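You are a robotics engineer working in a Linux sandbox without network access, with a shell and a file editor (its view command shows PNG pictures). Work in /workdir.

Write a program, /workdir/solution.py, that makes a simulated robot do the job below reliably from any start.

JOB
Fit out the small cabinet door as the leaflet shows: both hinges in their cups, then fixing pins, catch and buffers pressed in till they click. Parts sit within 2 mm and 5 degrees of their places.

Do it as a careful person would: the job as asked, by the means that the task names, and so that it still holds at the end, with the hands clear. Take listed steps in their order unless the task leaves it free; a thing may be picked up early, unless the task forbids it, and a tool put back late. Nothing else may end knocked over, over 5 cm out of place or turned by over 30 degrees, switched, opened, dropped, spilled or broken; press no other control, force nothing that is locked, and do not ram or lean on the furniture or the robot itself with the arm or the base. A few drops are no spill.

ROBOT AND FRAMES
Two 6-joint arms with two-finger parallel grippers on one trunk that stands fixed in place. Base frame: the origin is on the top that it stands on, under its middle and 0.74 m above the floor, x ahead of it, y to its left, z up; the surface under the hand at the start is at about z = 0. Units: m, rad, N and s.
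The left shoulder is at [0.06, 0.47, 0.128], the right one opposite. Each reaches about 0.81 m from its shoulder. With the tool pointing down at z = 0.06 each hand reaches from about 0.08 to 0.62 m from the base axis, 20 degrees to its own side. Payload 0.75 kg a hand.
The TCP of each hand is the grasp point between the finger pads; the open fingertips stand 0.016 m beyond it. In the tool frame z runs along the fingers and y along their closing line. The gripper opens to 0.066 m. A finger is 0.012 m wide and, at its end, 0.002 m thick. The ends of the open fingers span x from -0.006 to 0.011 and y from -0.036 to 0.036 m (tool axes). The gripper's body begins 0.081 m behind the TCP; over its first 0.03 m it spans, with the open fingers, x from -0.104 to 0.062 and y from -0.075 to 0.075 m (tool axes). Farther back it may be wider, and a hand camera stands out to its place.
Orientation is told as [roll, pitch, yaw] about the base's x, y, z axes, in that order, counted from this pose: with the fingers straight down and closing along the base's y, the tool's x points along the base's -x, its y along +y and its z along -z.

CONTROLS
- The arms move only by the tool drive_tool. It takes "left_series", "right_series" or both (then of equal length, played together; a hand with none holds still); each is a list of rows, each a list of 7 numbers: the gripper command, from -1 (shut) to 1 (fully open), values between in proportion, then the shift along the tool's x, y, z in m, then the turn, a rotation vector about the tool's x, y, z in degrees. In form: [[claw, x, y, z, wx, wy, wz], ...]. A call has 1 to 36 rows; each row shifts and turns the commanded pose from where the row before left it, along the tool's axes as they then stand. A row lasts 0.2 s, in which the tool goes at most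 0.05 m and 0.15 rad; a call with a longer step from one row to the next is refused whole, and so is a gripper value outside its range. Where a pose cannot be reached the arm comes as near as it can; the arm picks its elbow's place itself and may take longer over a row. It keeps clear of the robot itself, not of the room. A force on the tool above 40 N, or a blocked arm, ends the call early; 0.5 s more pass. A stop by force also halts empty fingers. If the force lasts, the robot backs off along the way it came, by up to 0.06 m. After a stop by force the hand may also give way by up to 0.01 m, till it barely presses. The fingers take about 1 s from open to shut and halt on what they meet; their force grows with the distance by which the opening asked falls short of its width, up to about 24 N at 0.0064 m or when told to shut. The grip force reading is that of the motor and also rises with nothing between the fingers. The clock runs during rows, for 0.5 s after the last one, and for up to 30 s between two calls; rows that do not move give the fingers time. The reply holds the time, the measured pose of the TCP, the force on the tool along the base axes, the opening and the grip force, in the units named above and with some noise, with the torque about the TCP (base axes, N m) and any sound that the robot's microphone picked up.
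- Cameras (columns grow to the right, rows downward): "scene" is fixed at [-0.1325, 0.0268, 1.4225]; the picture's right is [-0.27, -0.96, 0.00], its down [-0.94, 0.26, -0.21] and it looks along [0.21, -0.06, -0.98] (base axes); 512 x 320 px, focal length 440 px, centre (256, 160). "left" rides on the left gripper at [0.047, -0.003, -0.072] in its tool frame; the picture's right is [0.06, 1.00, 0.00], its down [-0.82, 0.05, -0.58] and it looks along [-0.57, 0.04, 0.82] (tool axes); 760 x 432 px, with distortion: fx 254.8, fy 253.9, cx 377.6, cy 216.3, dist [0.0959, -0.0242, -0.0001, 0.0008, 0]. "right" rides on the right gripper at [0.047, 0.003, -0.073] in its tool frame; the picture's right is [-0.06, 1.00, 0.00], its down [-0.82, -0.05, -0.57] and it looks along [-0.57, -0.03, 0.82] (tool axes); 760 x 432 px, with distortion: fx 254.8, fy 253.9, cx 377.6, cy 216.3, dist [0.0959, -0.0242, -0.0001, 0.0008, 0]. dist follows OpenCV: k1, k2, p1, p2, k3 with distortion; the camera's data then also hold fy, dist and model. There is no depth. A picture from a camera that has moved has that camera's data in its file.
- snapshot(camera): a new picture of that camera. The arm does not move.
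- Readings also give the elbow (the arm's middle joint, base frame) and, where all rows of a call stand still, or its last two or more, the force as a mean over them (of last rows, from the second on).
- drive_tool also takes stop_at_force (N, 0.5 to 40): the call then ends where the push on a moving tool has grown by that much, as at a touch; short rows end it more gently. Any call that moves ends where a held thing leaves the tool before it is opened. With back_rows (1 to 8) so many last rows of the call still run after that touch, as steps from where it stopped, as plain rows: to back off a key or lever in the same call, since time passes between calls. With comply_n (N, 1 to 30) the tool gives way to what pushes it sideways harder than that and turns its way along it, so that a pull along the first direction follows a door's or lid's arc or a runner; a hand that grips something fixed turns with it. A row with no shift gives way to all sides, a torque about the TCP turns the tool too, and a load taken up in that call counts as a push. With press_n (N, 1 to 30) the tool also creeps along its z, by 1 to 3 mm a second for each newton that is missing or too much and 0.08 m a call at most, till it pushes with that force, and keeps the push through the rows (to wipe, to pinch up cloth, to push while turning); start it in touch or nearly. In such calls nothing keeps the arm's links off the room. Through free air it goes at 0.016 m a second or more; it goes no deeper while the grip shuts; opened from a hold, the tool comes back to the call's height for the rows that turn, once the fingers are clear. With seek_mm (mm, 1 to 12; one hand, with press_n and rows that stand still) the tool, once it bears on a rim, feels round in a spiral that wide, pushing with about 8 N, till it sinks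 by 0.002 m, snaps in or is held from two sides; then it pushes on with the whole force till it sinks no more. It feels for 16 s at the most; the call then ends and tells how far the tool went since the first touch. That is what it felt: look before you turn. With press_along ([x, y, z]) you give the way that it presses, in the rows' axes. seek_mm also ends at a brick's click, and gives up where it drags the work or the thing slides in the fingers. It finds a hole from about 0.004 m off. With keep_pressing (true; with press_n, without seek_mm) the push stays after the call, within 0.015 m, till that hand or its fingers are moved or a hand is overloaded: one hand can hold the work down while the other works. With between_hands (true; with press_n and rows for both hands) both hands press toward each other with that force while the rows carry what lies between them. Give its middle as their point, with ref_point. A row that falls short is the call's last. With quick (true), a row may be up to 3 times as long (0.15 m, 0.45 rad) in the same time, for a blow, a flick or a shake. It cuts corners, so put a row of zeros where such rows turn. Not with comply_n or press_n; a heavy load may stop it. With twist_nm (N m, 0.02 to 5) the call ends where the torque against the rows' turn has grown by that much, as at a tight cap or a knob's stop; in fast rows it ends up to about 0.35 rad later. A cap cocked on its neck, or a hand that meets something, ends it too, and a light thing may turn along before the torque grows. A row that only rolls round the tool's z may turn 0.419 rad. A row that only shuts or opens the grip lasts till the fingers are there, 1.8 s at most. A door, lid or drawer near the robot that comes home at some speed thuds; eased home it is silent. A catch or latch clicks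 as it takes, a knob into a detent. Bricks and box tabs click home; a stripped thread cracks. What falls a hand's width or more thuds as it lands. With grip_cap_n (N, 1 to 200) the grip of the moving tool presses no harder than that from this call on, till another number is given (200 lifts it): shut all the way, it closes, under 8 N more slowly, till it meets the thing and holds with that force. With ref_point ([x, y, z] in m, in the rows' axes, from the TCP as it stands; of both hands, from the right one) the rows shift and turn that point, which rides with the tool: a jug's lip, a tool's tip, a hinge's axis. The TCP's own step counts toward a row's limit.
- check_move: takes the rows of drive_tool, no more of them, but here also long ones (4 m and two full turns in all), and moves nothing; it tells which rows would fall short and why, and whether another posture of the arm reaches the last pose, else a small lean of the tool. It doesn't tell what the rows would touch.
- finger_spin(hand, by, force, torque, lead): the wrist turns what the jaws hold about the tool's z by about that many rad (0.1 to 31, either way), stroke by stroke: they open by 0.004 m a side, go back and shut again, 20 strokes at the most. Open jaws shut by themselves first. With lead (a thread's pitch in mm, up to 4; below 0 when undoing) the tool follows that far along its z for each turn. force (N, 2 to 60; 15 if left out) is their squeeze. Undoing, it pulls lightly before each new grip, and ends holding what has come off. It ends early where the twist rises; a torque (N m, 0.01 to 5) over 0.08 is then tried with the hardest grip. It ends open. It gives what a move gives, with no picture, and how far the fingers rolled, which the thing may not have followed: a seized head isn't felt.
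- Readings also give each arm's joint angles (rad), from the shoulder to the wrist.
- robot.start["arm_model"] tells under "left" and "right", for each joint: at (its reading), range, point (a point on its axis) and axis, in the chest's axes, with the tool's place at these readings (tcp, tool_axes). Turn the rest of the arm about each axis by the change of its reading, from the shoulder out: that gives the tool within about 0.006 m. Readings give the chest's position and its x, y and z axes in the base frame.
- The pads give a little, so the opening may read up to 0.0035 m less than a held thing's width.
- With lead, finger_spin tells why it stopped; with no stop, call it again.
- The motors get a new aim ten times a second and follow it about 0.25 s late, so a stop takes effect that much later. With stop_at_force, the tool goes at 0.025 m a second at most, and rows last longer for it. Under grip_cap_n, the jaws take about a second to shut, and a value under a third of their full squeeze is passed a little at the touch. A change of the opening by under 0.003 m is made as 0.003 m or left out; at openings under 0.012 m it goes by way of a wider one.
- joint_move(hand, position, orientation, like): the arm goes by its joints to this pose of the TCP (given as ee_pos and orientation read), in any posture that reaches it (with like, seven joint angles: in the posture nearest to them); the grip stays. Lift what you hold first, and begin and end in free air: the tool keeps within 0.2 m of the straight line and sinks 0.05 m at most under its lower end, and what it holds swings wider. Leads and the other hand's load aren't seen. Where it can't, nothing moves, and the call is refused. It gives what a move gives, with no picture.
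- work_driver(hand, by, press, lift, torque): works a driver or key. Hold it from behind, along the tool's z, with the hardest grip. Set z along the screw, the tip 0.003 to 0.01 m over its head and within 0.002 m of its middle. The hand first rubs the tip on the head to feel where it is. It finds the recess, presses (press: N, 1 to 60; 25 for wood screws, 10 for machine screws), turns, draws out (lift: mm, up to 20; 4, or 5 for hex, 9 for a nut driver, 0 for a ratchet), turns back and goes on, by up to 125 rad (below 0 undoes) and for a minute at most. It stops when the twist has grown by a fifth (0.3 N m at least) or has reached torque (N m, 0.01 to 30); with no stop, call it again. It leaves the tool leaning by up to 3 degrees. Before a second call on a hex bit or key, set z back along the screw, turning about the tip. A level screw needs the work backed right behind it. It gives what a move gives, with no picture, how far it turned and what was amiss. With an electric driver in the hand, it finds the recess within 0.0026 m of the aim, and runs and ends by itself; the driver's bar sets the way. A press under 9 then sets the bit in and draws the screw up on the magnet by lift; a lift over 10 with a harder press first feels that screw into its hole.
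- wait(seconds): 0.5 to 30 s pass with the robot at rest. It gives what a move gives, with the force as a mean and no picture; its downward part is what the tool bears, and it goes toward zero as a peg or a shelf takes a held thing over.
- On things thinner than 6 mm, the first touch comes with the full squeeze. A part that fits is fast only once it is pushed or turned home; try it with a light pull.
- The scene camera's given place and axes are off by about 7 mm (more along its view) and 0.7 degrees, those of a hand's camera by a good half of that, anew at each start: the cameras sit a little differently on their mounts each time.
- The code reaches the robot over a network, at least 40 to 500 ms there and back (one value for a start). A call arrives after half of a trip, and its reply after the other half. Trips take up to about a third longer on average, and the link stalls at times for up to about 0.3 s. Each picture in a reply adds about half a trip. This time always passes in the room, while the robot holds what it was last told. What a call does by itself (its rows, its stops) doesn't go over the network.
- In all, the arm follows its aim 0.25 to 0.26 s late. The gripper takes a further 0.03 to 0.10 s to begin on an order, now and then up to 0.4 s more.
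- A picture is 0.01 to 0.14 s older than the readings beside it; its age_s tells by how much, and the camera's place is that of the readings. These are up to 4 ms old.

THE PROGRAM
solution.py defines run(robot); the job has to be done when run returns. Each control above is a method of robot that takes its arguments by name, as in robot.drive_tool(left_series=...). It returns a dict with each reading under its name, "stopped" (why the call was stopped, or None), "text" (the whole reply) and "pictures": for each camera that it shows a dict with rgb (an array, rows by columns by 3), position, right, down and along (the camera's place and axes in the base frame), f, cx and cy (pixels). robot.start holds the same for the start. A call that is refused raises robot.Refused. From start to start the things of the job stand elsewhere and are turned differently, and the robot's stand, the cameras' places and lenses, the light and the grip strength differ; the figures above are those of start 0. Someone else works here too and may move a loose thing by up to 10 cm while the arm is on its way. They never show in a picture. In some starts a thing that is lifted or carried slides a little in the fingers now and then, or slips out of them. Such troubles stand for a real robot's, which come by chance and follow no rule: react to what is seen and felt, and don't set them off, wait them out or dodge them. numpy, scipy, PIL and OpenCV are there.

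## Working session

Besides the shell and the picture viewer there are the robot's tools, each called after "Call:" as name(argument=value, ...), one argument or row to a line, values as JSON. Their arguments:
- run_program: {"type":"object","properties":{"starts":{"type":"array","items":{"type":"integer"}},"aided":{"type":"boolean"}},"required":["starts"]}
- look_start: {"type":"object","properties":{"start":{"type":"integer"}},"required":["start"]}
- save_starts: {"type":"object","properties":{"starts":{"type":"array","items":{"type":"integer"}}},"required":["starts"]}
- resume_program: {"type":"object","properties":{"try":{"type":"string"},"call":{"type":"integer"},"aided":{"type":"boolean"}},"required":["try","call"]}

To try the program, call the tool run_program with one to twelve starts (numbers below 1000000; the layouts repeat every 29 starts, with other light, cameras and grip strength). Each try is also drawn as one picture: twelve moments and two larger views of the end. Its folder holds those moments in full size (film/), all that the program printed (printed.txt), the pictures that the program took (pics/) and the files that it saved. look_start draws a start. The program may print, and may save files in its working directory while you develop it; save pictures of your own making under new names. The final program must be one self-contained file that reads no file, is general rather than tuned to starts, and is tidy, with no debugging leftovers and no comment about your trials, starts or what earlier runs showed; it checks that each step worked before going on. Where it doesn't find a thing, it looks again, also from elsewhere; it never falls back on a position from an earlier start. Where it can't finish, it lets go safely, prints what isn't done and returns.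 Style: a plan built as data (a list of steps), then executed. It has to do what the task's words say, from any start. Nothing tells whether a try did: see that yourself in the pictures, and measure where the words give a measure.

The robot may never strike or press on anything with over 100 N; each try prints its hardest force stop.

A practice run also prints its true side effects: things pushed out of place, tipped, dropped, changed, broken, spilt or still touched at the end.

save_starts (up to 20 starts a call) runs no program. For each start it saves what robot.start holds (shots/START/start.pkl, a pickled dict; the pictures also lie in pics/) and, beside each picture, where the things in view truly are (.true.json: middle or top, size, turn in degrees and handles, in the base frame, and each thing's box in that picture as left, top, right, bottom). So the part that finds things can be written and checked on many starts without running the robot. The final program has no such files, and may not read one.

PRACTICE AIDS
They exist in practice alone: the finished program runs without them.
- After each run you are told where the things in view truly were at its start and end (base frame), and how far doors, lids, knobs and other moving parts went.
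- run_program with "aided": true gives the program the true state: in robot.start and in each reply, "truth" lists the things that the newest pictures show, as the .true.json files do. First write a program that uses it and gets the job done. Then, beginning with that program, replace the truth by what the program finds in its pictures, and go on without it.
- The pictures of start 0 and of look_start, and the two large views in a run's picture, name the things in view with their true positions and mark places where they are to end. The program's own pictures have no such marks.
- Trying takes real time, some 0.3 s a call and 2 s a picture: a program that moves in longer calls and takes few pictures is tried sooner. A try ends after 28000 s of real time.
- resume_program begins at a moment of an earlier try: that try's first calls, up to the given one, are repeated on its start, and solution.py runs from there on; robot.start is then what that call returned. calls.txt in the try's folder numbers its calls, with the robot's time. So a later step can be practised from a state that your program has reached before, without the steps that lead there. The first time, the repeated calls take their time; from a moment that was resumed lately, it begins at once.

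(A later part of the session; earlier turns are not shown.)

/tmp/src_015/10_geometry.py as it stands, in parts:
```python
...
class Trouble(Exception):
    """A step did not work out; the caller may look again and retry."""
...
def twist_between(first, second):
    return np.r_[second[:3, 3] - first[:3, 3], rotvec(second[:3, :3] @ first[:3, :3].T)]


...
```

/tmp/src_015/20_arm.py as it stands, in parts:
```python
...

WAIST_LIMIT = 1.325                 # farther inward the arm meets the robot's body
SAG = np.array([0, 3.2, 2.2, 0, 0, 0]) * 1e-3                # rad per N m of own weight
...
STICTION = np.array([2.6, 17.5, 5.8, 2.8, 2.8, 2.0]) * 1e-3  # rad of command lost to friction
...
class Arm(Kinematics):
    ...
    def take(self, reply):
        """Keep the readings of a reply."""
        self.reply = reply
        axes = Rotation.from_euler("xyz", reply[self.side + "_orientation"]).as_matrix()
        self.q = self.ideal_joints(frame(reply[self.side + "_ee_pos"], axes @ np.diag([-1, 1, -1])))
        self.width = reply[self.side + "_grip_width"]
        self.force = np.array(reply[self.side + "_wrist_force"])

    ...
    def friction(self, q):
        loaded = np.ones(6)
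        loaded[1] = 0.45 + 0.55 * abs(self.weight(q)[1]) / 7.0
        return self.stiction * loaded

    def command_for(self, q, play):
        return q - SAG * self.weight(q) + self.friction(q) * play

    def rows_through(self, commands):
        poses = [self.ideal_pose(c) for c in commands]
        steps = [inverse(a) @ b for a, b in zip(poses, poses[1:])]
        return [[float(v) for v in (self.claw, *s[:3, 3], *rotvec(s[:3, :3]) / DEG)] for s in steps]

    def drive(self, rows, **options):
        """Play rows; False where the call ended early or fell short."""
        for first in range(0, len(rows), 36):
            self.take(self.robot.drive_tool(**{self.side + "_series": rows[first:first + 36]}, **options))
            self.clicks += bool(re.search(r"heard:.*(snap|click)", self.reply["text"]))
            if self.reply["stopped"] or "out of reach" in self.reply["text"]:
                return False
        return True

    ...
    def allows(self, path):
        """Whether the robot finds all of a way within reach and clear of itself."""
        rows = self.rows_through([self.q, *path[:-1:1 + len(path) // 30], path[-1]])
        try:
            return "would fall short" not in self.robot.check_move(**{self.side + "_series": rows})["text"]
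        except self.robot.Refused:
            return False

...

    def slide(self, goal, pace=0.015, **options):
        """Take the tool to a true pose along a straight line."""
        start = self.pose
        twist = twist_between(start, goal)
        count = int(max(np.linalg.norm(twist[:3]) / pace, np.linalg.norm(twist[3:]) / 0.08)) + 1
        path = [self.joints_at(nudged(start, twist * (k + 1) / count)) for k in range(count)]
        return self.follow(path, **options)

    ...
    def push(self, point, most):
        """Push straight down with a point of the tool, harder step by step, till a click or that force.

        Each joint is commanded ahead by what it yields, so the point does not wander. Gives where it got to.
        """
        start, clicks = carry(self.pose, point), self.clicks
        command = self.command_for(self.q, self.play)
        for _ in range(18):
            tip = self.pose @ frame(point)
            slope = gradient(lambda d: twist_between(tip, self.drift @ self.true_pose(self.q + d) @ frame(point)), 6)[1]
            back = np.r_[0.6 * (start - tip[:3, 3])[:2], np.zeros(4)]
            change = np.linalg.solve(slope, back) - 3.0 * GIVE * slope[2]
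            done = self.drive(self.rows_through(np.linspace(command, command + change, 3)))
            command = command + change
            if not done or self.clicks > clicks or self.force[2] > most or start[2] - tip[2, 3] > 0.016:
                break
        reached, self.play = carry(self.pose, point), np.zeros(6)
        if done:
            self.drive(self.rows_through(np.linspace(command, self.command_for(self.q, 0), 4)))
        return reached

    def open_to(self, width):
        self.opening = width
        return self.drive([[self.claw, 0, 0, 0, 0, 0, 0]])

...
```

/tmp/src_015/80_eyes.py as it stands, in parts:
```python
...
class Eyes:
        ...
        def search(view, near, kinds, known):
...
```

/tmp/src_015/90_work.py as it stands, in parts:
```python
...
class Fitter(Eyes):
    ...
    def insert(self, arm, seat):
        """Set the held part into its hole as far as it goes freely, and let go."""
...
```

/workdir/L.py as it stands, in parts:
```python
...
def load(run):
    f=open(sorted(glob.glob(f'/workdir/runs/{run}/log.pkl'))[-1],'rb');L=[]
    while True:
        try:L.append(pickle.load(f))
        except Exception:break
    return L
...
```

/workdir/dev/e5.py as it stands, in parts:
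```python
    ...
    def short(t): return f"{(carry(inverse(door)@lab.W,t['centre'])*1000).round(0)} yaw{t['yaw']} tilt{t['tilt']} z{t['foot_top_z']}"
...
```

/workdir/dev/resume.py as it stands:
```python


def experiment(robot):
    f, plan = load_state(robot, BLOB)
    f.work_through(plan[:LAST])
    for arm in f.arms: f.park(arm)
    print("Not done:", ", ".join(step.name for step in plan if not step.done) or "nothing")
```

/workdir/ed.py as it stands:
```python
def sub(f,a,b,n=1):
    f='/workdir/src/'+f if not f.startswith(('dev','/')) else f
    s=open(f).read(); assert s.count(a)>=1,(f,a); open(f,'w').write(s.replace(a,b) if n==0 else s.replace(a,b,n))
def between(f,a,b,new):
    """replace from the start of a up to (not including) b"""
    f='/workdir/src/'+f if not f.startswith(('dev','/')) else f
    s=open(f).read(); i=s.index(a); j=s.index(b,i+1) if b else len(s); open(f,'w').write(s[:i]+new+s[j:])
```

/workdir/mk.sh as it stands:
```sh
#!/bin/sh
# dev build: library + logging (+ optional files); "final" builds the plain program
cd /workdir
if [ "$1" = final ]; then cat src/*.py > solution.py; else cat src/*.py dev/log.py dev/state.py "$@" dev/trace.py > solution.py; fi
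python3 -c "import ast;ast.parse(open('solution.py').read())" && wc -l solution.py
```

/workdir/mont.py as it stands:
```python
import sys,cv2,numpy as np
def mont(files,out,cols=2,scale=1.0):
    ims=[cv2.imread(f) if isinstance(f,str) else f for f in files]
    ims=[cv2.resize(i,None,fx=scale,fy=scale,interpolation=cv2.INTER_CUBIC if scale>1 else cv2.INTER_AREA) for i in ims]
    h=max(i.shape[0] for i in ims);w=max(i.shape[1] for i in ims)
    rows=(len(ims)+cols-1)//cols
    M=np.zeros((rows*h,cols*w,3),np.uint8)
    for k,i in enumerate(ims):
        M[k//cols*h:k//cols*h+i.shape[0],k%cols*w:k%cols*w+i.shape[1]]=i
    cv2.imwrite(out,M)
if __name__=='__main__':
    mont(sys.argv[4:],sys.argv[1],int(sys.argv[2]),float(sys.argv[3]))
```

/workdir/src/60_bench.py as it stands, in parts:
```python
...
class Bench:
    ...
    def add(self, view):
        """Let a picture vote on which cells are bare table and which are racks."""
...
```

```bash
cd /workdir && cat src/90_work.py dev/log.py dev/state.py dev/trace.py resume.py
```

```text
# ---------------------------------------------------------------- the work

FINGERTIP = np.array([3, 0, 16]) * MM
FLANGE_MIDDLE = np.array([-11, 0, 2.5]) * MM
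ATTEMPTS = 7


@dataclass(eq=False)
class Step:
    name: str
    kind: Kind
    seat: np.ndarray        # in the door's axes
    force: float            # the hardest push that it may get, N
    clicks: bool = True
    part: Part = None       # what has been set into its hole
    done: bool = False


def make_plan():
    """The leaflet's steps, in its order."""
    return ([Step(f"hinge {n}", HINGE, frame(cup), 7, clicks=False) for n, cup in enumerate(CUPS, 1)]
            + [Step(f"fixing pin {n}", PIN, frame(hole + UP * 0.0025), 26) for n, hole in enumerate(PIN_HOLES, 1)]
            + [Step("catch", CATCH, frame(np.mean(CATCH_HOLES, axis=0)), 30)]
            + [Step(f"buffer {n}", BUFFER, frame(hole), 28) for n, hole in enumerate(BUFFER_HOLES, 1)])


class Fitter(Eyes):
    """Carries out the steps."""

    def __init__(self, robot):
        super().__init__(robot)
        self.snags = []         # places at which a part could not be taken

    def snags_at(self, part):
        return sum(np.linalg.norm(place - part.place) < 0.015 for place in self.snags)

    def find(self, kind):
        """A loose part of this kind: one that is on the door already, else the clearest."""
        if not any(part.kind is kind for part in self.bench.loose):
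            self.survey()
        parts = [part for part in self.bench.loose if part.kind is kind]
        if not parts:
            raise Trouble(f"no loose {kind.name} is to be seen")
        return self.inspect(max(parts, key=lambda part: part.match + (self.bench.level(part.place) > 0)
                                - 0.2 * self.snags_at(part)))

    def lower(self, arm, goal, pace=0.004):
        """Go down to a pose with care; gives how far over it the hand has ended."""
        arm.slide(goal, pace, stop_at_force=22)
        self.check_grip(arm)
        return arm.pose[2, 3] - goal[2, 3]

    def rise(self, arm, height=0.03):
        goal = shifted(arm.pose, UP * height)
        arm.slide(goal, 0.008)
        if goal[2, 3] - arm.pose[2, 3] > 0.006:
            arm.slide(goal)
        self.check_grip(arm)

    def check_grip(self, arm):
        """Where the held part has gone from the fingers, it is to be looked for under them."""
        if arm.held and arm.width < 0.002:
            kind, place, arm.held = arm.held.kind, arm.pose[:3, 3] * [1, 1, 0], None
            self.bench.loose.append(Part(kind, kind.lying(place + UP * self.bench.level(place), 0), 1.0))
            raise Trouble(f"the {kind.name} slipped out of the fingers")

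    def pick(self, part, holds):
        """Take a part in the first of the holds that the arm gets to."""
        skipped = 3 * self.snags_at(part) % max(len(holds), 1)
        self.snags.append(part.place)
        for hold in (holds[skipped:] + holds[:skipped])[:40]:
            if self.travel(hold.arm, shifted(hold.tool(part), UP * HOVER), hold.opening, hold.tool(part)):
                break
        else:
            raise Trouble(f"no hand gets at the {part.kind.name}")
        arm = hold.arm
        doubt = leeway(1, 0.7, 1, 3) if self.bench.level(part.place) else leeway(2.5, 1, 2, 5)
        seen = fit_part([self.look(arm)], part.kind, part.pose, doubt, 8)
        if seen.match < 0.3:
            raise Trouble(f"the {part.kind.name} has moved")
        part.pose = seen.pose
        tool = hold.tool(part)
        arm.settle(shifted(tool, UP * (HOVER - 0.006)), within=1.0 * MM, tries=3)
        blocked = self.lower(arm, shifted(tool, UP * 0.004)) > 0.004
        if not blocked:
            arm.settle(shifted(tool, UP * 0.003), within=0.8 * MM, tries=3)
            blocked = self.lower(arm, tool) > 0.0015 and self.lower(arm, tool) > 0.0025
        if blocked:
            raise Trouble(f"something keeps the fingers from the {part.kind.name}")
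        if arm.force[2] > 5:
            arm.slide(shifted(arm.pose, UP * 0.0008))
        arm.open_to(0) or arm.open_to(0)
        if not -0.004 < arm.width - hold.grip.width * MM < 0.002:
            raise Trouble(f"the fingers did not close on the {part.kind.name} as they should")
        arm.held = hold.held(part)
        arm.held.pose = arm.grasp = shifted(arm.held.pose, (inverse(arm.pose) @ tool)[:3, 3] * [1, 0, 1])
        self.bench.loose.remove(part)
        self.snags = [place for place in self.snags if np.linalg.norm(place - part.place) > 0.03]
        self.rise(arm)
        return arm

    def look_in_hand(self, arm):
        """See where the hand is over the door, and how the part sits in its fingers."""
        view, kind = self.look(arm), arm.held.kind
        tool = view.pose @ inverse(view.mount)
        doubt = np.kron(np.eye(2), tool[:3, :3]) @ np.diag([2 * MM, 0.8 * MM, 2 * MM, 1 * DEG, 3 * DEG, 1 * DEG])
        seen = fit_part([view], kind, tool @ arm.grasp, doubt, 8)
        if seen.match > 0.25:
            arm.held.pose = inverse(tool) @ seen.pose
        return seen.match

    def let_go(self, arm):
        """Open a little and rise; gives the part as it was left."""
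        part = Part(arm.held.kind, arm.pose @ arm.held.pose, 1.0)
        arm.held = None
        arm.open_to(arm.width + 0.001 + 2 * RELEASE_GAP)
        self.rise(arm)
        return part

    def lay_down(self, arm, spots):
        """Lay the held part on the door, in the best of the spots that the arm gets to."""
        for _, spot in self.planner.placings(arm, arm.held, arm.width, spots)[:12]:
            tool = spot @ inverse(arm.held.pose)
            if self.travel(arm, shifted(tool, UP * HOVER), then=tool):
                break
        else:
            raise Trouble(f"the {arm.held.kind.name} cannot be laid on the door")
        self.check_grip(arm)
        self.look_in_hand(arm)
        tool = shifted(tool, UP * (DOOR_TOP - Part(arm.held.kind, tool @ arm.held.pose).bottom))
        for depth in (0, 0.002, 0.004):
            if self.lower(arm, shifted(tool, -UP * depth)) > 0.001 and arm.force[2] > 3:
                break
        arm.slide(shifted(arm.pose, UP * 0.0008))
        part = self.let_go(arm)
        self.bench.loose.append(part)
        return part

    def stage(self, part, fitting_holds):
        """Move a part onto the door, turned so that a hand can take it to fit it."""
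        spots = self.planner.spots(part, fitting_holds)
        options = [(0, None)]
        for score, hold in self.planner.fetchings(part)[:60]:
            handy = 0.3
            if score > max(option[0] for option in options):
                ways = self.planner.placings(hold.arm, hold.held(part), hold.grip.width * MM, spots, [part])
                handy = min(ways[0][0], 1) ** 0.5 if ways else 0
            options.append((score * handy, hold))
        return self.lay_down(self.pick(part, [hold for _, hold in ranked(options)]), spots)

    def insert(self, arm, seat):
        """Set the held part into its hole as far as it goes freely, and let go."""
        kind = arm.held.kind

        def tool(height):
            return shifted(goal, UP * height) @ inverse(arm.held.pose)

        for _, goal in self.planner.seatings(arm, arm.held, seat, arm.width)[:8]:
            if self.travel(arm, tool(kind.depth + 0.012), then=tool(0)):
                break
        else:
            raise Trouble(f"the {kind.name} cannot be brought to its place")
        self.check_grip(arm)
        for attempt in range(6):
            aim = 0.0013 * heading(attempt * np.pi / 2) * (attempt > 1)
            for height in (0.004, 0.003):
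                self.look_in_hand(arm)
                arm.settle(shifted(tool(kind.depth + height), aim), carry(arm.held.pose, -UP * kind.depth))
            end = max(kind.proud, stop_height(tool(0), goal))
            if (self.lower(arm, shifted(tool(max(end, kind.depth - 0.006)), aim), 0.002) < 0.003
                    and self.lower(arm, shifted(tool(end), aim), 0.002) < 0.003):
                return Part(kind, goal, self.let_go(arm).match)
            arm.slide(tool(kind.depth + 0.006), 0.004)
        raise Trouble(f"the {kind.name} does not find its hole")

    def set_in(self, step):
        """Find a part for the step, lay it right for the hand if need be, and set it into its hole."""
        seat = self.bench.door @ step.seat
        part = self.find(step.kind)
        holds = self.planner.fitting_holds(part, seat)
        for _ in range(3):
            ways = []
            if self.bench.level(part.place) and (part.pose[:3, :3] @ part.kind.rests[0][2])[2] > 0.98:
                ways = self.planner.pickings(part, [hold for _, hold in holds])
            ways = ranked((ease * dict(map(reversed, holds))[hold], hold) for ease, hold in ways if ease > 0.2)
            if ways:
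                return self.insert(self.pick(part, [hold for _, hold in ways]), seat)
            part = self.inspect(self.stage(part, holds))
        raise Trouble(f"the {step.kind.name} does not come to lie right")

    def press(self, step):
        """Push a part home with the shut fingertips; gives whether it clicked, and how far it stands out."""
        kind = step.kind
        top = carry(step.part.pose, FLANGE_MIDDLE if kind is HINGE else UP * kind.top)
        for _, arm, tool in self.planner.pressings(top + UP * kind.proud)[:12]:
            if self.travel(arm, shifted(tool, UP * 0.025), 0.0, tool):
                break
        else:
            raise Trouble(f"no hand gets over the {kind.name}")
        clicks = arm.clicks
        self.look(arm)
        arm.slide(shifted(tool, UP * 0.009))
        self.look(arm)
        for _ in range(3):
            if arm.settle(shifted(tool, UP * 0.005), FINGERTIP) < 0.0013:
                break
        self.lower(arm, shifted(tool, -UP * 0.001), 0.002)
        reached = arm.push(carry(inverse(tool), top + UP * kind.proud), step.force)
        self.rise(arm)
        return arm.clicks > clicks, reached[2] - top[2]

    def check(self, step):
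        """Look whether a part stands in its hole; if not, it counts as loose again."""
        part = step.part
        view = self.close_view(part.place, 0.125 + 1.2 * part.kind.radius)
        seen = fit_part([view], part.kind, shifted(part.pose, UP * part.kind.proud), leeway(1.5, 1, 2, 3), 6)
        off = twist_between(part.pose, seen.pose)
        if seen.match < 0.35 or np.linalg.norm(off[:2]) > 0.003 or part.kind is HINGE and abs(off[5]) > 4 * DEG:
            self.bench.fitted.remove(part)
            self.bench.loose.append(Part(part.kind, seen.pose, 1.0))
            step.part = None
            raise Trouble(f"the {part.kind.name} does not stand in its hole")

    def fit(self, step):
        if step.part is None:
            step.part = self.set_in(step)
            self.bench.fitted.append(step.part)
        clicked, left = self.press(step)
        if not clicked:
            self.check(step)
            if step.clicks or left > 0.003:
                raise Trouble(f"the {step.kind.name} has not gone home")
        step.done = True

    def recover(self):
        """Get each hand empty and up from the table."""
        for arm in self.arms:
            try:
                if not arm.held and arm.opening == 0 and arm.width > 0.002:
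                    arm.open_to(arm.width + 2 * RELEASE_GAP)
                self.check_grip(arm)
                if arm.pose[2, 3] < 0.07:
                    self.rise(arm)
                if arm.held:
                    self.lay_down(arm, self.planner.spots(arm.held, []))
            except Trouble as trouble:
                print(trouble)

    def work_through(self, plan):
        for step in plan:
            for _ in range(ATTEMPTS):
                if step.done:
                    break
                try:
                    self.fit(step)
                except Trouble as trouble:
                    print(f"{step.name}: {trouble}")
                    self.recover()
            if not step.done:
                return


def run(robot):
    fitter, plan = Fitter(robot), make_plan()
    fitter.calibrate()
    fitter.survey()
    fitter.work_through(plan)
    for arm in fitter.arms:
        fitter.park(arm)
    print("Not done:", ", ".join(step.name for step in plan if not step.done) or "nothing")


class Tap:
    """Development only: logs every call."""
    def __init__(s, robot):
        import pickle
        s.r = robot; s.start = robot.start; s.Refused = robot.Refused; s.f = open('log.pkl', 'wb'); s.n = 0
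        s.truth = robot.start.get('truth'); s.put('start', {}, robot.start)
    def put(s, name, kw, out):
        import pickle
        o = dict(out)
        o['pictures'] = {c: {a: (cv2.imencode('.png', b)[1] if a == 'rgb' else b) for a, b in p.items()} for c, p in out.get('pictures', {}).items()}
        pickle.dump((name, kw, o), s.f); s.f.flush()
    def note(s, name, **kw):
        import pickle
        pickle.dump(('note:' + name, kw, {'n': s.n}), s.f); s.f.flush()
    def __getattr__(s, name):
        def call(**kw):
            out = getattr(s.r, name)(**kw); s.n += 1; s.put(name, kw, out)
            if 'truth' in out: s.truth = out['truth']
            return out
        return call


def dump_state(robot, state):
    import io, pickle, zlib
    G = globals()
    class P(pickle.Pickler):
        def persistent_id(s, o):
            if o is robot: return ('robot', '')
            if isinstance(o, Kind): return ('kind', o.name)
            if isinstance(o, type) and G.get(o.__name__) is o and o.__module__ == Kind.__module__: return ('class', o.__name__)
    bench = state[0].bench; votes = bench.votes; bench.votes = votes.astype(np.float16)
    replies = [a.reply for a in state[0].arms]
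    for a in state[0].arms: a.reply = {'t': a.reply['t']}
    f = io.BytesIO(); P(f).dump(state); bench.votes = votes
    for a, r in zip(state[0].arms, replies): a.reply = r
    return zlib.compress(f.getvalue(), 1)


def load_state(robot, blob):
    import io, pickle, zlib
    G = globals()
    class U(pickle.Unpickler):
        def persistent_load(s, p):
            return robot if p[0] == 'robot' else {k.name: k for k in KINDS}[p[1]] if p[0] == 'kind' else G[p[1]]
    state = U(io.BytesIO(zlib.decompress(blob))).load()
    state[0].bench.votes = state[0].bench.votes.astype(float)
    return state


def _install():
    import functools, time, traceback
    G = globals(); ctx = dict(robot=None, depth=0, fitter=None, stack=[])
    out = open('trace.txt', 'w')
    def now():
        f = ctx['fitter']
        return max(a.reply['t'] for a in f.arms) if f and hasattr(f, 'arms') else 0
    def say(*a):
        print(f"{ctx['robot'].n:4d} {now():6.0f} " + ' ' * ctx['depth'], *a, file=out); out.flush()
    def mm(v): return '[' + ' '.join(f'{x * 1000:.1f}' for x in v) + ']'
    def show(x):
        if isinstance(x, Part): return f"{x.kind.name}@{mm(x.place)} m{x.match:.2f} yaw{bearing(x.pose[:3, 1]) / DEG - 90:.0f} zx{np.round(x.pose[2, :3], 2).tolist()}"
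        if isinstance(x, Hold): return f"hold({x.arm.side} {x.grip.centre} w{x.grip.width} f{x.flip} l{x.lean / DEG:.0f} g{x.gap * 1000:.1f})"
        if isinstance(x, Arm): return f"{x.side}{mm(x.pose[:3, 3])} w{x.width * 1000:.1f} F{x.force.round(1).tolist()}"
        if isinstance(x, (Step, Kind)): return x.name
        if isinstance(x, (list, tuple)): return f"<{len(x)}:{show(x[0]) if len(x) else ''}{' ' + show(x[1]) if isinstance(x, tuple) and len(x) > 1 else ''}>"
        if isinstance(x, np.ndarray): return mm(x[:3, 3]) + f" az{bearing(-x[:3, 0]) / DEG:.0f} t{np.arccos(min(1, abs(x[2, 2]))) / DEG:.0f}" if x.shape == (4, 4) else mm(x) if x.shape == (3,) else 'arr'
        if isinstance(x, float): return f'{x:.4f}'
        return '' if x is None or callable(x) or isinstance(x, View) else str(x)
    def traced(cls, name, brief=False):
        f = getattr(cls, name)
        @functools.wraps(f)
        def g(self, *a, **k):
            head = f"{name}({', '.join(map(show, a))})"
            if not brief: say(head)
            ctx['depth'] += 1; ctx['stack'].append(name); t0 = time.time()
            try: r = f(self, *a, **k)
            except Trouble as e:
                ctx['depth'] -= 1; ctx['stack'].pop(); say('!!', head if brief else name, e); raise
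            ctx['depth'] -= 1; ctx['stack'].pop()
            extra = show(a[0]) if a and isinstance(a[0], Arm) and cls is not Planner else show(self) if cls is Arm else f'{time.time() - t0:.1f}s' if cls is Planner else ''
            if brief or r is not None: say(head if brief else name, '->', show(r), extra)
            return r
        setattr(cls, name, g)
    for n in 'calibrate survey inspect measure pick lay_down stage insert press fit recover check'.split():
        if hasattr(Fitter, n): traced(Fitter, n)
    for n in 'lower look_in_hand let_go'.split(): traced(Fitter, n, True)
    for n in 'fetchings fitting_holds spots pressings'.split(): traced(Planner, n, True)
    traced(Arm, 'settle', True); traced(Arm, 'push', True)
    work = Fitter.work_through
    def new_work(self, plan): ctx['plan'] = plan; return work(self, plan)
    Fitter.work_through = new_work
    inner = Fitter.fit
    def saving_fit(self, step):
        if 'plan' in ctx: ctx['robot'].note('state', blob=dump_state(ctx['robot'], (self, ctx['plan'])), step=step.name)
        return inner(self, step)
    Fitter.fit = saving_fit
    init = Eyes.__init__
    def new_init(self, robot): ctx['fitter'] = self; init(self, robot)
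    Eyes.__init__ = new_init
    look = Eyes.look
    def new_look(self, arm):
        v = look(self, arm); ctx['view'] = ctx['robot'].n; v.n = ctx['robot'].n
        ctx['robot'].note('view', side=arm.side, tag='/'.join(ctx['stack'][-2:]), pose=v.pose, q=v.q, mount=v.mount, width=v.width, white=arm.white, drift=arm.drift,
                          door=self.bench.door, held=arm.held and (arm.held.kind.name, arm.held.pose), fitted=[(p.kind.name, p.pose) for p in self.bench.fitted])
        if 'survey' not in ctx['stack']: say('look', show(arm), 'drift', mm(twist_between(arm.true_pose(arm.q), arm.pose)[:3]))
        return v
    Eyes.look = new_look
    move = Eyes.move
    def new_move(self, arm, tool, *a, **k):
        n = ctx['robot'].n; t0 = time.time(); ok = move(self, arm, tool, *a, **k)
        if not ok: say('no way', arm.side, show(tool), 'refused' if ctx['robot'].n > n else 'route', f'{time.time() - t0:.1f}s')
        elif ctx['stack'][-1:] not in (['survey'],): say('moved', arm.side, show(tool))
        return ok
    Eyes.move = new_move
    fit = G['fit_part']
    def new_fit(views, kind, pose, *a, **k):
        r = fit(views, kind, pose, *a, **k)
        if not ctx.get('finding'):
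            ctx['robot'].note('fit', views=[v.n for v in views], kind=kind.name, before=pose, after=r.pose, match=r.match, tag='/'.join(ctx['stack'][-2:]))
            d = twist_between(pose, r.pose); say('fit', show(r), 'moved', mm(r.place - carry(pose, kind.middle)), np.round(d[3:] / DEG, 1).tolist())
        return r
    G['fit_part'] = new_fit
    find = G['find_parts']
    def new_find(view, *a, **k):
        ctx['finding'] = True; r = find(view, *a, **k); ctx['finding'] = False
        ctx['robot'].note('found', view=view.n, parts=[(p.kind.name, p.pose, p.match) for p in r])
        if 'survey' not in ctx['stack'] and r: say('found', '; '.join(map(show, r)))
        return r
    G['find_parts'] = new_find
    survey = Fitter.survey
    def new_survey(self):
        survey(self); b = self.bench
        for p in b.loose: say('  loose', show(p))
        ctx['robot'].note('bench', door=b.door, leaflet=b.leaflet, racks=b.from_racks.astype(np.float16), walls=b.from_walls.astype(np.float16),
                          loose=[(p.kind.name, p.pose, p.match) for p in b.loose], cal=[a.calibration for a in self.arms], white=[a.white for a in self.arms])
    Fitter.survey = new_survey
    drive = Arm.drive
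    def new_drive(self, rows, **o):
        ok = drive(self, rows, **o)
        odd = [l for l in self.reply['text'].split('\n') if not l.startswith(('t:', 'left_', 'right_', 'chest', 'left joints', 'right joints', 'stops so far')) and l]
        if not ok or odd or ctx['stack'][-1:] == ['push']: say('drive', len(rows), ok, show(self), odd)
        return ok
    Arm.drive = new_drive
    plain = G['run']
    if 'BLOB' in G:
        load = G['load_state']
        def new_load(robot, blob):
            state = load(robot, blob); ctx['fitter'] = state[0]; return state
        G['load_state'] = new_load
    def run(robot):
        ctx['robot'] = Tap(robot)
        try: G.get('experiment', plain)(ctx['robot'])
        except Exception: say(traceback.format_exc()); raise
    G['run'] = run; G['say'] = say; G['show'] = show
_install()
"""resume.py run call [steps]: builds solution.py to go on from the checkpoint at that call"""
from L import *
import sys,base64
L=load(sys.argv[1]); c=[(o['n'],kw) for n,kw,o in L if n=='note:state']; print([(n,kw['step']) for n,kw in c])
kw=[kw for n,kw in c if n==int(sys.argv[2])][0]
open('dev/blob.py','w').write('\nimport base64\nLAST = %s\nBLOB = base64.b64decode(%r)\n'%(sys.argv[3] if len(sys.argv)>3 else 9,base64.b64encode(kw['blob']).decode()))
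os.system('./mk.sh dev/blob.py dev/resume.py')
```

```bash
cd /workdir && cat > an29.py <<'E'
import re,glob,sys,numpy as np,collections
D=collections.defaultdict(list)
for f in sorted(glob.glob('runs/%s/trace.txt'%sys.argv[1])):
    ctx=None;k=0
    for l in open(f):
        m=re.match(r'\s*\d+\s+\d+\s+(pick|lay_down|insert|press)\(',l)
        if m: ctx=m.group(1);k=0
        m=re.search(r'lower\(.*-> (-?[\d.]+) .* F\[(.*)\]',l)
        if m:
            D[ctx,min(k,3)].append((float(m.group(1))*1000,float(m.group(2).split(',')[2])));k+=1
for k,v in sorted(D.items()):
    v=np.array(v);print(k,len(v),'left',np.percentile(v[:,0],[0,10,50,90,100]).round(1),'Fz',np.percentile(v[:,1],[0,10,50,90,100]).round(1))
E
python3 an29.py '015_*'; for k in 7 11 13; do echo == $k; cat runs/015_start$k/printed.txt | head -12; done; cat dev/resume.py
```

```text
('insert', 0) 80 left [-1.6 -0.1  1.8  3.8  7.2] Fz [-1.7  0.4  3.4  5.9 12.3]
('insert', 1) 80 left [-1.6 -0.6  0.9  3.6  7.1] Fz [-3.8 -1.1  2.7  6.1 14.5]
('insert', 2) 19 left [-0.3 -0.1  1.3  3.7  4.6] Fz [ 1.   1.7  4.3  9.  14.5]
('insert', 3) 19 left [-1.1 -0.8  0.8  3.9  5.6] Fz [ 0.8  0.9  3.5 11.5 13.5]
('lay_down', 0) 80 left [-0.8  0.1  0.9  2.5 14.8] Fz [-1.1  0.6  2.   9.8 16. ]
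('lay_down', 1) 70 left [-0.8  1.1  2.1  2.8  3.1] Fz [-2.3 -0.4  4.4 11.9 14.9]
('lay_down', 2) 33 left [1.2 2.4 3.7 4.7 4.9] Fz [-0.1  1.4  8.5 13.3 14.7]
('pick', 0) 166 left [-4.1 -1.6  0.1  2.   6.4] Fz [0.  0.7 1.6 2.3 3.2]
('pick', 1) 162 left [-3.9 -0.9  0.1  1.4  4.4] Fz [-2.   0.   1.4  2.6 10.7]
('pick', 2) 15 left [-2.  -1.8 -0.1  2.4  3.2] Fz [ 0.   0.1  1.   3.8 10.7]
('press', 0) 81 left [-0.9 -0.4  0.9  3.3  6.5] Fz [-1.3  0.4  3.9  8.9 27.6]
== 7
hinge 1: no hand gets at the hinge
hinge 2: no hand gets at the hinge
hinge 2: no hand gets at the hinge
hinge 2: no hand gets at the hinge
hinge 2: no hand gets at the hinge
hinge 2: no hand gets at the hinge
hinge 2: no hand gets at the hinge
hinge 2: no hand gets at the hinge
Not done: hinge 2, fixing pin 1, fixing pin 2, fixing pin 3, fixing pin 4, catch, buffer 1, buffer 2
== 11
hinge 1: something keeps the fingers from the hinge
fixing pin 2: no hand gets at the pin
fixing pin 4: no hand gets at the pin
fixing pin 4: the pin is not where it was seen
fixing pin 4: no hand gets at the pin
fixing pin 4: no hand gets at the pin
fixing pin 4: no hand gets at the pin
fixing pin 4: no hand gets at the pin
fixing pin 4: no hand gets at the pin
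Not done: fixing pin 4, catch, buffer 1, buffer 2
== 13
fixing pin 3: the right arm was stopped on its way
fixing pin 3: what looked like a pin is none
fixing pin 4: the right arm was stopped on its way
fixing pin 4: the right arm was stopped on its way
fixing pin 4: the right arm was stopped on its way
fixing pin 4: the right arm was stopped on its way
fixing pin 4: no hand gets at the pin
fixing pin 4: the right arm was stopped on its way
fixing pin 4: the right arm was stopped on its way
Not done: fixing pin 4, catch, buffer 1, buffer 2


def experiment(robot):
    f, plan = load_state(robot, BLOB)
    f.work_through(plan[:LAST])
    for arm in f.arms: f.park(arm)
    print("Not done:", ", ".join(step.name for step in plan if not step.done) or "nothing")
```

```bash
cd /workdir && cp -r src /tmp/src_pre16 && cat > e_tmp.py <<'E'
from ed import *
f='20_arm.py'
between(f,'''    def drive(self, rows, **options):''','''    def slide(self''','''    def row_shares(self, path):
        """Each step of a way through joint positions, as a share of the longest row that the robot takes."""
        steps = np.array([twist_between(a, b) for a, b in itertools.pairwise(map(self.ideal_pose, path))])
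        return np.maximum(np.linalg.norm(steps[:, :3], axis=1) / 0.05, np.linalg.norm(steps[:, 3:], axis=1) / 0.15)

    def in_rows(self, path):
        """A way through joint positions, in even steps that each suit one row."""
        marks = np.r_[0, np.cumsum(self.row_shares(path) / 0.62 + 1e-6)]
        at = np.linspace(0, marks[-1], int(marks[-1]) + 2)[1:]
        return list(np.stack([np.interp(at, marks, column) for column in np.transpose(path)], -1))

    def joint_line(self, start, goal):
        return self.in_rows(np.linspace(start, goal, 12))

    def drive(self, commands, **options):
        """Play the steps from each commanded joint position to the next; False where that ended early or fell short."""
        steps = zip(commands, commands[1:], self.row_shares(commands))
        rows = self.rows_through([commands[0], *(between for first, second, share in steps
                                                 for between in np.linspace(first, second, 2 + int(share / 0.9))[1:])])
        reached = True
        for first in range(0, len(rows), ROWS_A_CALL):
            try:
                self.take(self.robot.drive_tool(**{self.side + "_series": rows[first:first + ROWS_A_CALL]}, **options))
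            except self.robot.Refused as refusal:
                raise Trouble(f"a move of the {self.side} arm was refused: {refusal}") from refusal
            self.clicks += bool(re.search(r"heard:.*(snap|click)", self.reply["text"]))
            if self.reply["stopped"] or "out of reach" in self.reply["text"]:
                return False
        return True

    def commands_along(self, path):
        """What to command for a way from here through joint positions, and the joints' play at its end."""
        play, marks = 0.4 * self.play, self.q
        commands = [self.command_for(self.q, self.play)]
        for index, q in enumerate(path):
            ahead = path[min(index + 1, len(path) - 1)] - marks
            play = np.where(np.abs(ahead) > 0.0007, np.sign(ahead), play)
            marks = np.where(np.abs(q - marks) > 0.0007, q, marks)
            commands.append(self.command_for(q, play))
        return commands, play

    def follow(self, path, **options):
        """Go through a list of joint positions, one row for each, and learn from the lag how the joints stick."""
        start, before = self.q, self.play
        commands, play = self.commands_along(path)
        done = self.drive(commands, **options)
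        lag = (commands[-1] - self.command_for(self.q, 0)) / self.friction(self.q)
        if not done:
            self.play = 0.5 * play
        elif np.abs(path[-1] - start).max() > 0.08:
            self.play = play
        else:
            driven = np.abs(play) == 1
            stuck = driven & ((self.q - start) * play < 0.001)
            self.play = np.clip(np.where(driven, 0.6 * lag + 0.4 * play, lag), -2, 2)
            self.play = np.where(stuck, 0.85 * play, self.play)
            reversed_ = driven & (play * before < 0)
            self.stiction *= np.where(reversed_, 1 + 0.2 * np.clip(lag * play - 1, -0.4, 0.4), 1)
            self.stiction = np.clip(self.stiction, 0.5 * STICTION, 1.8 * STICTION)
        return done

    def allows(self, path):
        """Whether the robot, with its fingers as they are, finds all of a way within reach and clear of itself."""
        commands = self.commands_along(path)[0]
        rows = self.rows_through(commands[:-2:1 + len(commands) // 30] + commands[-2:])
        try:
            return "would fall short" not in self.robot.check_move(**{self.side + "_series": rows})["text"]
        except self.robot.Refused:
            return False

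''')
sub(f,'''        reached = True
        for first in range''','''        for first in range''')
sub(f,"self.drive(self.rows_through(np.linspace(command, command + change, 3)))","self.drive(np.linspace(command, command + change, 3))")
sub(f,"self.drive(self.rows_through(np.linspace(command, self.command_for(self.q, 0), 4)))","self.drive(np.linspace(command, self.command_for(self.q, 0), 4))")
sub(f,"return self.drive([[self.claw, 0, 0, 0, 0, 0, 0]])","return self.drive([self.q, self.q])")
sub(f,"WAIST_LIMIT = 1.325 ","ROWS_A_CALL = 36\nWAIST_LIMIT = 1.325 ")
sub(f,"reversed_","turning",0)
E
python3 e_tmp.py; grep -n "rows_through\|\.drive(" src/*.py dev/*.py | grep -v "^dev/e"; python3 - <<'E'
import sys; sys.path.insert(0,'/workdir')
from L import *
import re
for run in ('015_start13','015_start7'):
    Lg=load(run); seen=set()
    for n,kw,o in Lg:
        if n in('drive_tool','check_move') and ('out of reach' in o.get('text','') or 'fall short' in o.get('text','')):
            t=[l for l in o['text'].split('\n') if 'reach' in l or 'short' in l]
            k=re.sub(r'[\d.]+','#',t[0])
            if k not in seen: seen.add(k); print(run,n,t[0][:400])
E
```

```text
src/20_arm.py:152:    def rows_through(self, commands):
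src/20_arm.py:174:        rows = self.rows_through([commands[0], *(between for first, second, share in steps
src/20_arm.py:201:        done = self.drive(commands, **options)
src/20_arm.py:220:        rows = self.rows_through(commands[:-2:1 + len(commands) // 30] + commands[-2:])
src/20_arm.py:272:            done = self.drive(np.linspace(command, command + change, 3))
src/20_arm.py:278:            self.drive(np.linspace(command, self.command_for(self.q, 0), 4))
src/20_arm.py:283:        return self.drive([self.q, self.q])
015_start13 drive_tool right hand out of reach, approached as far as the arm can: row 3 (row 3: the arm would meet the robot's body; short by 0.006 m and 0.035 rad)
015_start13 check_move right hand would fall short: row 1, 2, 3, 4, 5, 6, 7 (row 1: the arm would meet the robot's body; short by 0.012 m and 0.087 rad; another posture of the arm reaches the last pose)
015_start13 check_move right hand would fall short: row 1, 2, 3, 4, 5 (row 1: the arm would meet the robot's body; short by 0.015 m and 0.087 rad; another posture of the arm reaches the last pose)
015_start13 check_move right hand would fall short: row 3, 4 (row 3: the arm would meet the robot's body; short by 0.009 m and 0.087 rad; no clear posture reaches the last pose from here)
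015_start13 check_move right hand would fall short: row 10, 11, 12, 13, 14, 15, 16, 17, 18 (row 10: the arm would meet the robot's body; short by 0.003 m and 0.192 rad; no clear posture reaches the last pose from here)
015_start13 check_move right hand would fall short: row 4, 5 (row 4: the arm would meet the robot's body; short by 0.009 m and 0.087 rad; no clear posture reaches the last pose from here; it does with the tool turned by [-0.192, -0.157, 0.105] rad about the base axes)
015_start13 check_move right hand would fall short: row 4 (row 4: the arm would meet the robot's body; short by 0.017 m and 0.087 rad; no clear posture reaches the last pose from here; it does with the tool turned by [-0.157, -0.14, 0.14] rad about the base axes)
015_start13 check_move right hand would fall short: row 15, 16, 17 (row 15: the arm would meet the robot's body; short by 0.01 m and 0.244 rad; no clear posture reaches the last pose from here)
015_start13 check_move right hand would fall short: row 3 (row 3: the arm would meet the robot's body; short by 0.012 m and 0.105 rad; another posture of the arm reaches the last pose)
015_start13 check_move right hand would fall short: row 10, 11, 12, 13, 14, 15, 16, 17 (row 10: the arm would meet the robot's body; short by 0.002 m and 0.157 rad; no clear posture reaches the last pose from here; it does with the tool turned by [-0.384, -0.175, 0.314] rad about the base axes)
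015_start13 check_move right hand would fall short: row 6 (row 6: the arm would meet the robot's body; short by 0.018 m and 0.07 rad; no clear posture reaches the last pose from here)
015_start13 check_move right hand would fall short: row 14, 15, 16, 17 (row 14: the arm would meet the robot's body; short by 0.005 m and 0.122 rad; no clear posture reaches the last pose from here)
015_start13 check_move right hand would fall short: row 14, 15, 16, 17, 18 (row 14: the arm would meet the robot's body; short by 0.003 m and 0.087 rad; no clear posture reaches the last pose from here)
015_start13 check_move right hand would fall short: row 5, 6, 7, 8, 9, 10, 11, 12, 13, 14, 15, 16, 17, 18, 19, 20, 21, 22, 23, 24, 25, 26, 27, 28, 29 (row 5: the arm would meet the robot's body; short by 0.001 m and 0.07 rad; no clear posture reaches the last pose from here; it does with the tool turned by [-0.14, -0.175, 0.14] rad about the base axes)
015_start13 check_move right hand would fall short: row 15, 16, 17, 18 (row 15: the arm would meet the robot's body; short by 0.006 m and 0.192 rad; no clear posture reaches the last pose from here; it does with the tool turned by [-0.401, -0.262, 0.227] rad about the base axes)
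015_start13 check_move right hand would fall short: row 4, 5, 6, 7, 8, 9, 10, 11, 12, 13, 14, 15, 16 (row 4: the arm would meet the robot's body; short by 0.003 m and 0.244 rad; no clear posture reaches the last pose from here; it does with the tool turned by [-0.314, -0.297, 0.297] rad about the base axes)
015_start13 check_move right hand would fall short: row 12, 13, 14, 15, 16, 17, 18, 19 (row 12: the arm would meet the robot's body; short by 0.003 m and 0.105 rad; no clear posture reaches the last pose from here)
015_start7 check_move left hand would fall short: row 27, 28 (row 27: the arm would meet the robot's body; short by 0.003 m and 0.087 rad; no clear posture reaches the last pose from here; it does with the tool turned by [0.244, 0.087, -0.052] rad about the base axes)
015_start7 check_move left hand would fall short: row 9 (row 9: the arm would meet the robot's body; short by 0.023 m and 0.0 rad; no clear posture reaches the last pose from here; it does with the tool turned by [0.087, 0.227, -0.07] rad about the base axes)
015_start7 check_move left hand would fall short: row 27, 28 (row 27: the arm would meet the robot's body; short by 0.003 m and 0.105 rad; no clear posture reaches the last pose from here; it does with the tool turned by [0.244, 0.105, 0.0] rad about the base axes)
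015_start7 check_move left hand would fall short: row 24, 25, 26, 27 (row 24: the arm would meet the robot's body; short by 0.002 m and 0.087 rad; no clear posture reaches the last pose from here; it does with the tool turned by [0.244, 0.087, 0.052] rad about the base axes)
015_start7 check_move left hand would fall short: row 15, 16, 17, 18 (row 15: the arm would meet the robot's body; short by 0.003 m and 0.105 rad; no clear posture reaches the last pose from here; it does with the tool turned by [0.227, 0.087, -0.105] rad about the base axes)
015_start7 check_move left hand would fall short: row 13, 14, 15, 16, 17, 18 (row 13: the arm would meet the robot's body; short by 0.001 m and 0.07 rad; no clear posture reaches the last pose from here; it does with the tool turned by [0.489, 0.192, 0.0] rad about the base axes)
015_start7 check_move left hand would fall short: row 12, 13, 14, 15, 16, 17, 18 (row 12: the arm would meet the robot's body; short by 0.002 m and 0.122 rad; no clear posture reaches the last pose from here; it does with the tool turned by [0.471, 0.192, 0.105] rad about the base axes)
015_start7 check_move left hand would fall short: row 14, 15, 16, 17, 18 (row 14: the arm would meet the robot's body; short by 0.005 m and 0.227 rad; no clear posture reaches the last pose from here; it does with the tool turned by [0.489, 0.192, 0.0] rad about the base axes)
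015_start7 check_move left hand would fall short: row 16, 17, 18 (row 16: the arm would meet the robot's body; short by 0.003 m and 0.157 rad; no clear posture reaches the last pose from here; it does with the tool turned by [0.227, 0.087, -0.105] rad about the base axes)
015_start7 check_move left hand would fall short: row 14, 15, 16, 17, 18 (row 14: the arm would meet the robot's body; short by 0.002 m and 0.052 rad; no clear posture reaches the last pose from here; it does with the tool turned by [0.471, 0.192, -0.105] rad about the base axes)
```

```bash
cd /workdir && grep -l "lower(.*-> 0.014" runs/015_*/trace.txt; grep -h -B12 -A14 "lower(.*-> 0.014" runs/015_*/trace.txt | cut -c1-210
```

```text
runs/015_start18/trace.txt
 752   1158     look right[365.8 -313.8 39.8] w15.5 F[-0.5, 1.1, 1.5] drift [0.0 0.0 0.0]
 752   1158     fit buffer@[358.8 -326.4 7.5] m0.92 yaw65 zx[1.0, -0.0, -0.0] moved [-0.4 0.1 -0.0] [-0.1, -0.3, -0.1]
 754   1160     settle([364.9 -313.3 33.4] az65 t12) -> 0.0006 right[365.2 -313.0 33.5] w15.5 F[0.2, -0.1, 0.7]
 755   1162     lower(right[365.2 -313.0 33.5] w15.5 F[0.2, -0.1, 0.7], [364.9 -313.3 21.4] az65 t12) -> 0.0003 right[364.7 -312.5 21.7] w15.5 F[1.9, 0.2, 1.0]
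 756   1163     settle([364.9 -313.3 20.4] az65 t12) -> 0.0007 right[364.4 -313.0 20.6] w15.5 F[-1.9, -0.6, 1.6]
 757   1164     lower(right[364.4 -313.0 20.6] w15.5 F[-1.9, -0.6, 1.6], [364.9 -313.3 17.4] az65 t12) -> 0.0005 right[365.1 -313.4 17.9] w15.5 F[0.9, 0.3, 0.4]
 759   1167    pick -> right[365.9 -313.6 50.2] w6.3 F[0.2, -0.2, -3.0] 
 759   1167    lay_down(right[365.9 -313.6 50.2] w6.3 F[0.2, -0.2, -3.0], <216:<2:1.1196 [317.1 22.6 25.5] az75 t90>>)
 761   1173     moved right [317.3 9.1 56.9] az-90 t12
 762   1173      look right[316.2 7.7 54.3] w6.3 F[-2.2, -5.2, 1.1] drift [-0.4 -0.4 -0.0]
 762   1173      fit buffer@[316.9 22.1 44.2] m0.53 yaw-89 zx[1.0, 0.01, -0.01] moved [-0.3 -0.1 -0.5] [-0.9, -0.1, 0.2]
 762   1173     look_in_hand(right[316.6 8.1 54.3] w6.3 F[-2.2, -5.2, 1.1]) -> 0.5335 right[316.2 7.7 54.3] w6.3 F[-2.2, -5.2, 1.1]
 763   1176     lower(right[316.2 7.7 54.3] w6.3 F[-2.2, -5.2, 1.1], [317.3 9.1 35.5] az-90 t12) -> 0.0148 right[322.2 10.2 50.4] w6.5 F[0.9, -1.2, 13.3]
 766   1179     let_go(right[321.2 10.4 51.7] w6.5 F[-0.7, -1.5, -2.4]) -> buffer@[321.2 24.7 42.1] m1.00 yaw-91 zx[1.0, 0.01, 0.01] right[319.6 10.5 81.0] w15.5 F[0.3, 0.0, -2.9]
 766   1179    lay_down -> buffer@[321.2 24.7 42.1] m1.00 yaw-91 zx[1.0, 0.01, 0.01] right[319.6 10.5 81.0] w15.5 F[0.3, 0.0, -2.9]
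 766   1179   stage -> buffer@[321.2 24.7 42.1] m1.00 yaw-91 zx[1.0, 0.01, 0.01] 
 766   1179   inspect(buffer@[321.2 24.7 42.1] m1.00 yaw-91 zx[1.0, 0.01, 0.01])
 769   1182    moved right [310.5 -4.8 101.5] az-98 t12
 770   1182    look right[307.1 -4.5 100.5] w65.8 F[2.3, 4.3, -0.2] drift [-0.6 -0.2 0.0]
 770   1182    found buffer@[319.2 26.9 25.4] m0.41 yaw-98 zx[1.0, 0.0, -0.0]
 770   1182    measure(buffer@[319.2 26.9 25.4] m0.41 yaw-98 zx[1.0, 0.0, -0.0], )
 772   1186     moved right [304.8 -31.5 55.4] az-98 t48
 773   1186     look right[304.9 -31.0 53.8] w65.8 F[3.7, 2.6, -1.5] drift [-0.8 -0.2 -0.5]
 773   1186     fit buffer@[320.1 26.9 22.2] m0.49 yaw-91 zx[0.91, 0.0, -0.4] moved [0.8 -0.0 -3.2] [-23.7, 1.8, 7.5]
 773   1186    measure -> buffer@[320.1 26.9 22.2] m0.49 yaw-91 zx[0.91, 0.0, -0.4] 
 773   1186   inspect -> buffer@[320.1 26.9 22.2] m0.49 yaw-91 zx[0.91, 0.0, -0.4] 
 773   1186   stage(buffer@[320.1 26.9 22.2] m0.49 yaw-91 zx[0.91, 0.0, -0.4], <4:<2:0.8545 hold(left (0, 0, 5.5) w15 f1 l52 g6.5)>>)
```

```bash
cd /workdir && python3 - <<'E'
import sys; sys.path.insert(0,'/workdir')
from L import *
Lg=[e for e in load('015_start18') if not e[0].startswith('note')]
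for i in (761,763,764):
    n,kw,o=Lg[i]; print(i,n,{k:(np.round(v,4).tolist() if k.endswith('series') and len(v)<9 else len(v) if k.endswith('series') else v) for k,v in kw.items()}); print(o['text'][:900]); 
E
```

```text
761 drive_tool {'right_series': 28}
t: 1173.3
left_ee_pos: [0.3009, 0.404, 0.2291]
left_orientation: [0.018, -0.03, -0.159]
left_wrist_force: [0.7, -0.7, -0.6]
left_ft_torque: [-0.03, 0.01, 0.02]
left_grip_width: 0.066
left_grip_force: 0.0
left_joint angles: [0.284, -0.379, 0.0, 1.95, -0.021, 1.545, 0.124]
left_elbow: [0.0068, 0.486, 0.429]
right_ee_pos: [0.319, 0.01, 0.0557]
right_orientation: [-0.017, 0.239, -1.602]
right_wrist_force: [-2.2, -5.2, 1.1]
right_ft_torque: [-0.04, 0.06, 0.03]
right_grip_width: 0.0063
right_grip_force: 33.1
right_joint angles: [1.028, 0.604, 0.0, 1.276, 0.15, 1.065, 2.569]
right_elbow: [0.1729, -0.2821, 0.341]
right joints allow a turn about the tool's z of: [0.349, -5.585]
chest position: [-0.0001, 0.0001, 0.1281]
chest axes: [[1.0, 0.0, 0.0], [0.0, 1.0, 0.0], [0.0, 0.0, 1.0]]
763 drive_tool {'right_series': [[-1.0, -0.006, -0.0011, 0.0075, 0.4106, -0.7845, 0.3576], [-1.0, -0.0007, 0.0003, 0.0037, 0.0213, -0.0251, 0.1611], [-1.0, -0.0014, 0.002, 0.0035, -0.0257, -0.0215, 0.3497], [-1.0, -0.0007, 0.0003, 0.0037, 0.0213, -0.0252, 0.1606], [-1.0, -0.0006, 0.0003, 0.0037, 0.0213, -0.0252, 0.1604]], 'stop_at_force': 22}
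t: 1175.5
left_ee_pos: [0.3009, 0.4039, 0.2291]
left_orientation: [0.018, -0.03, -0.159]
left_wrist_force: [0.0, 0.2, 0.2]
left_ft_torque: [0.05, -0.03, 0.0]
left_grip_width: 0.066
left_grip_force: 0.0
left_joint angles: [0.284, -0.379, 0.0, 1.95, -0.021, 1.545, 0.124]
left_elbow: [0.0068, 0.486, 0.429]
right_ee_pos: [0.3252, 0.0124, 0.0519]
right_orientation: [-0.012, 0.264, -1.628]
right_wrist_force: [0.9, -1.2, 13.3]
right_ft_torque: [0.03, 0.03, 0.04]
right_grip_width: 0.0065
right_grip_force: 32.8
right_joint angles: [1.019, 0.611, 0.0, 1.283, 0.157, 1.025, 2.578]
right_elbow: [0.176, -0.282, 0.3401]
right joints allow a turn about the tool's z of: [0.349, -5.585]
chest position: [-0.0001, 0.0001, 0.1281]
chest axes: [[1.0, 0.0, 0.0001], [0.0, 1.0, 0.0], [-0.0001, 0.0, 1.0]]
764 drive_tool {'right_series': [[-1.0, 0.0168, 0.0033, -0.0395, -1.9313, 3.7425, -0.5737]]}
t: 1176.4
left_ee_pos: [0.3009, 0.404, 0.2291]
left_orientation: [0.018, -0.03, -0.159]
left_wrist_force: [-0.1, -0.5, -0.4]
left_ft_torque: [-0.03, 0.02, 0.02]
left_grip_width: 0.066
left_grip_force: 0.0
left_joint angles: [0.284, -0.379, 0.0, 1.95, -0.021, 1.545, 0.124]
left_elbow: [0.0068, 0.486, 0.429]
right_ee_pos: [0.3242, 0.0126, 0.0532]
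right_orientation: [-0.016, 0.258, -1.63]
right_wrist_force: [-0.7, -1.5, -2.4]
right_ft_torque: [0.08, -0.08, 0.0]
right_grip_width: 0.0065
right_grip_force: 32.7
right_joint angles: [1.021, 0.611, 0.0, 1.278, 0.157, 1.037, 2.583]
right_elbow: [0.175, -0.282, 0.3401]
right joints allow a turn about the tool's z of: [0.349, -5.585]
chest position: [-0.0001, 0.0001, 0.1281]
chest axes: [[1.0, 0.0, 0.0], [0.0, 1.0, 0.0], [0.0, 0.0, 1.0]]
```

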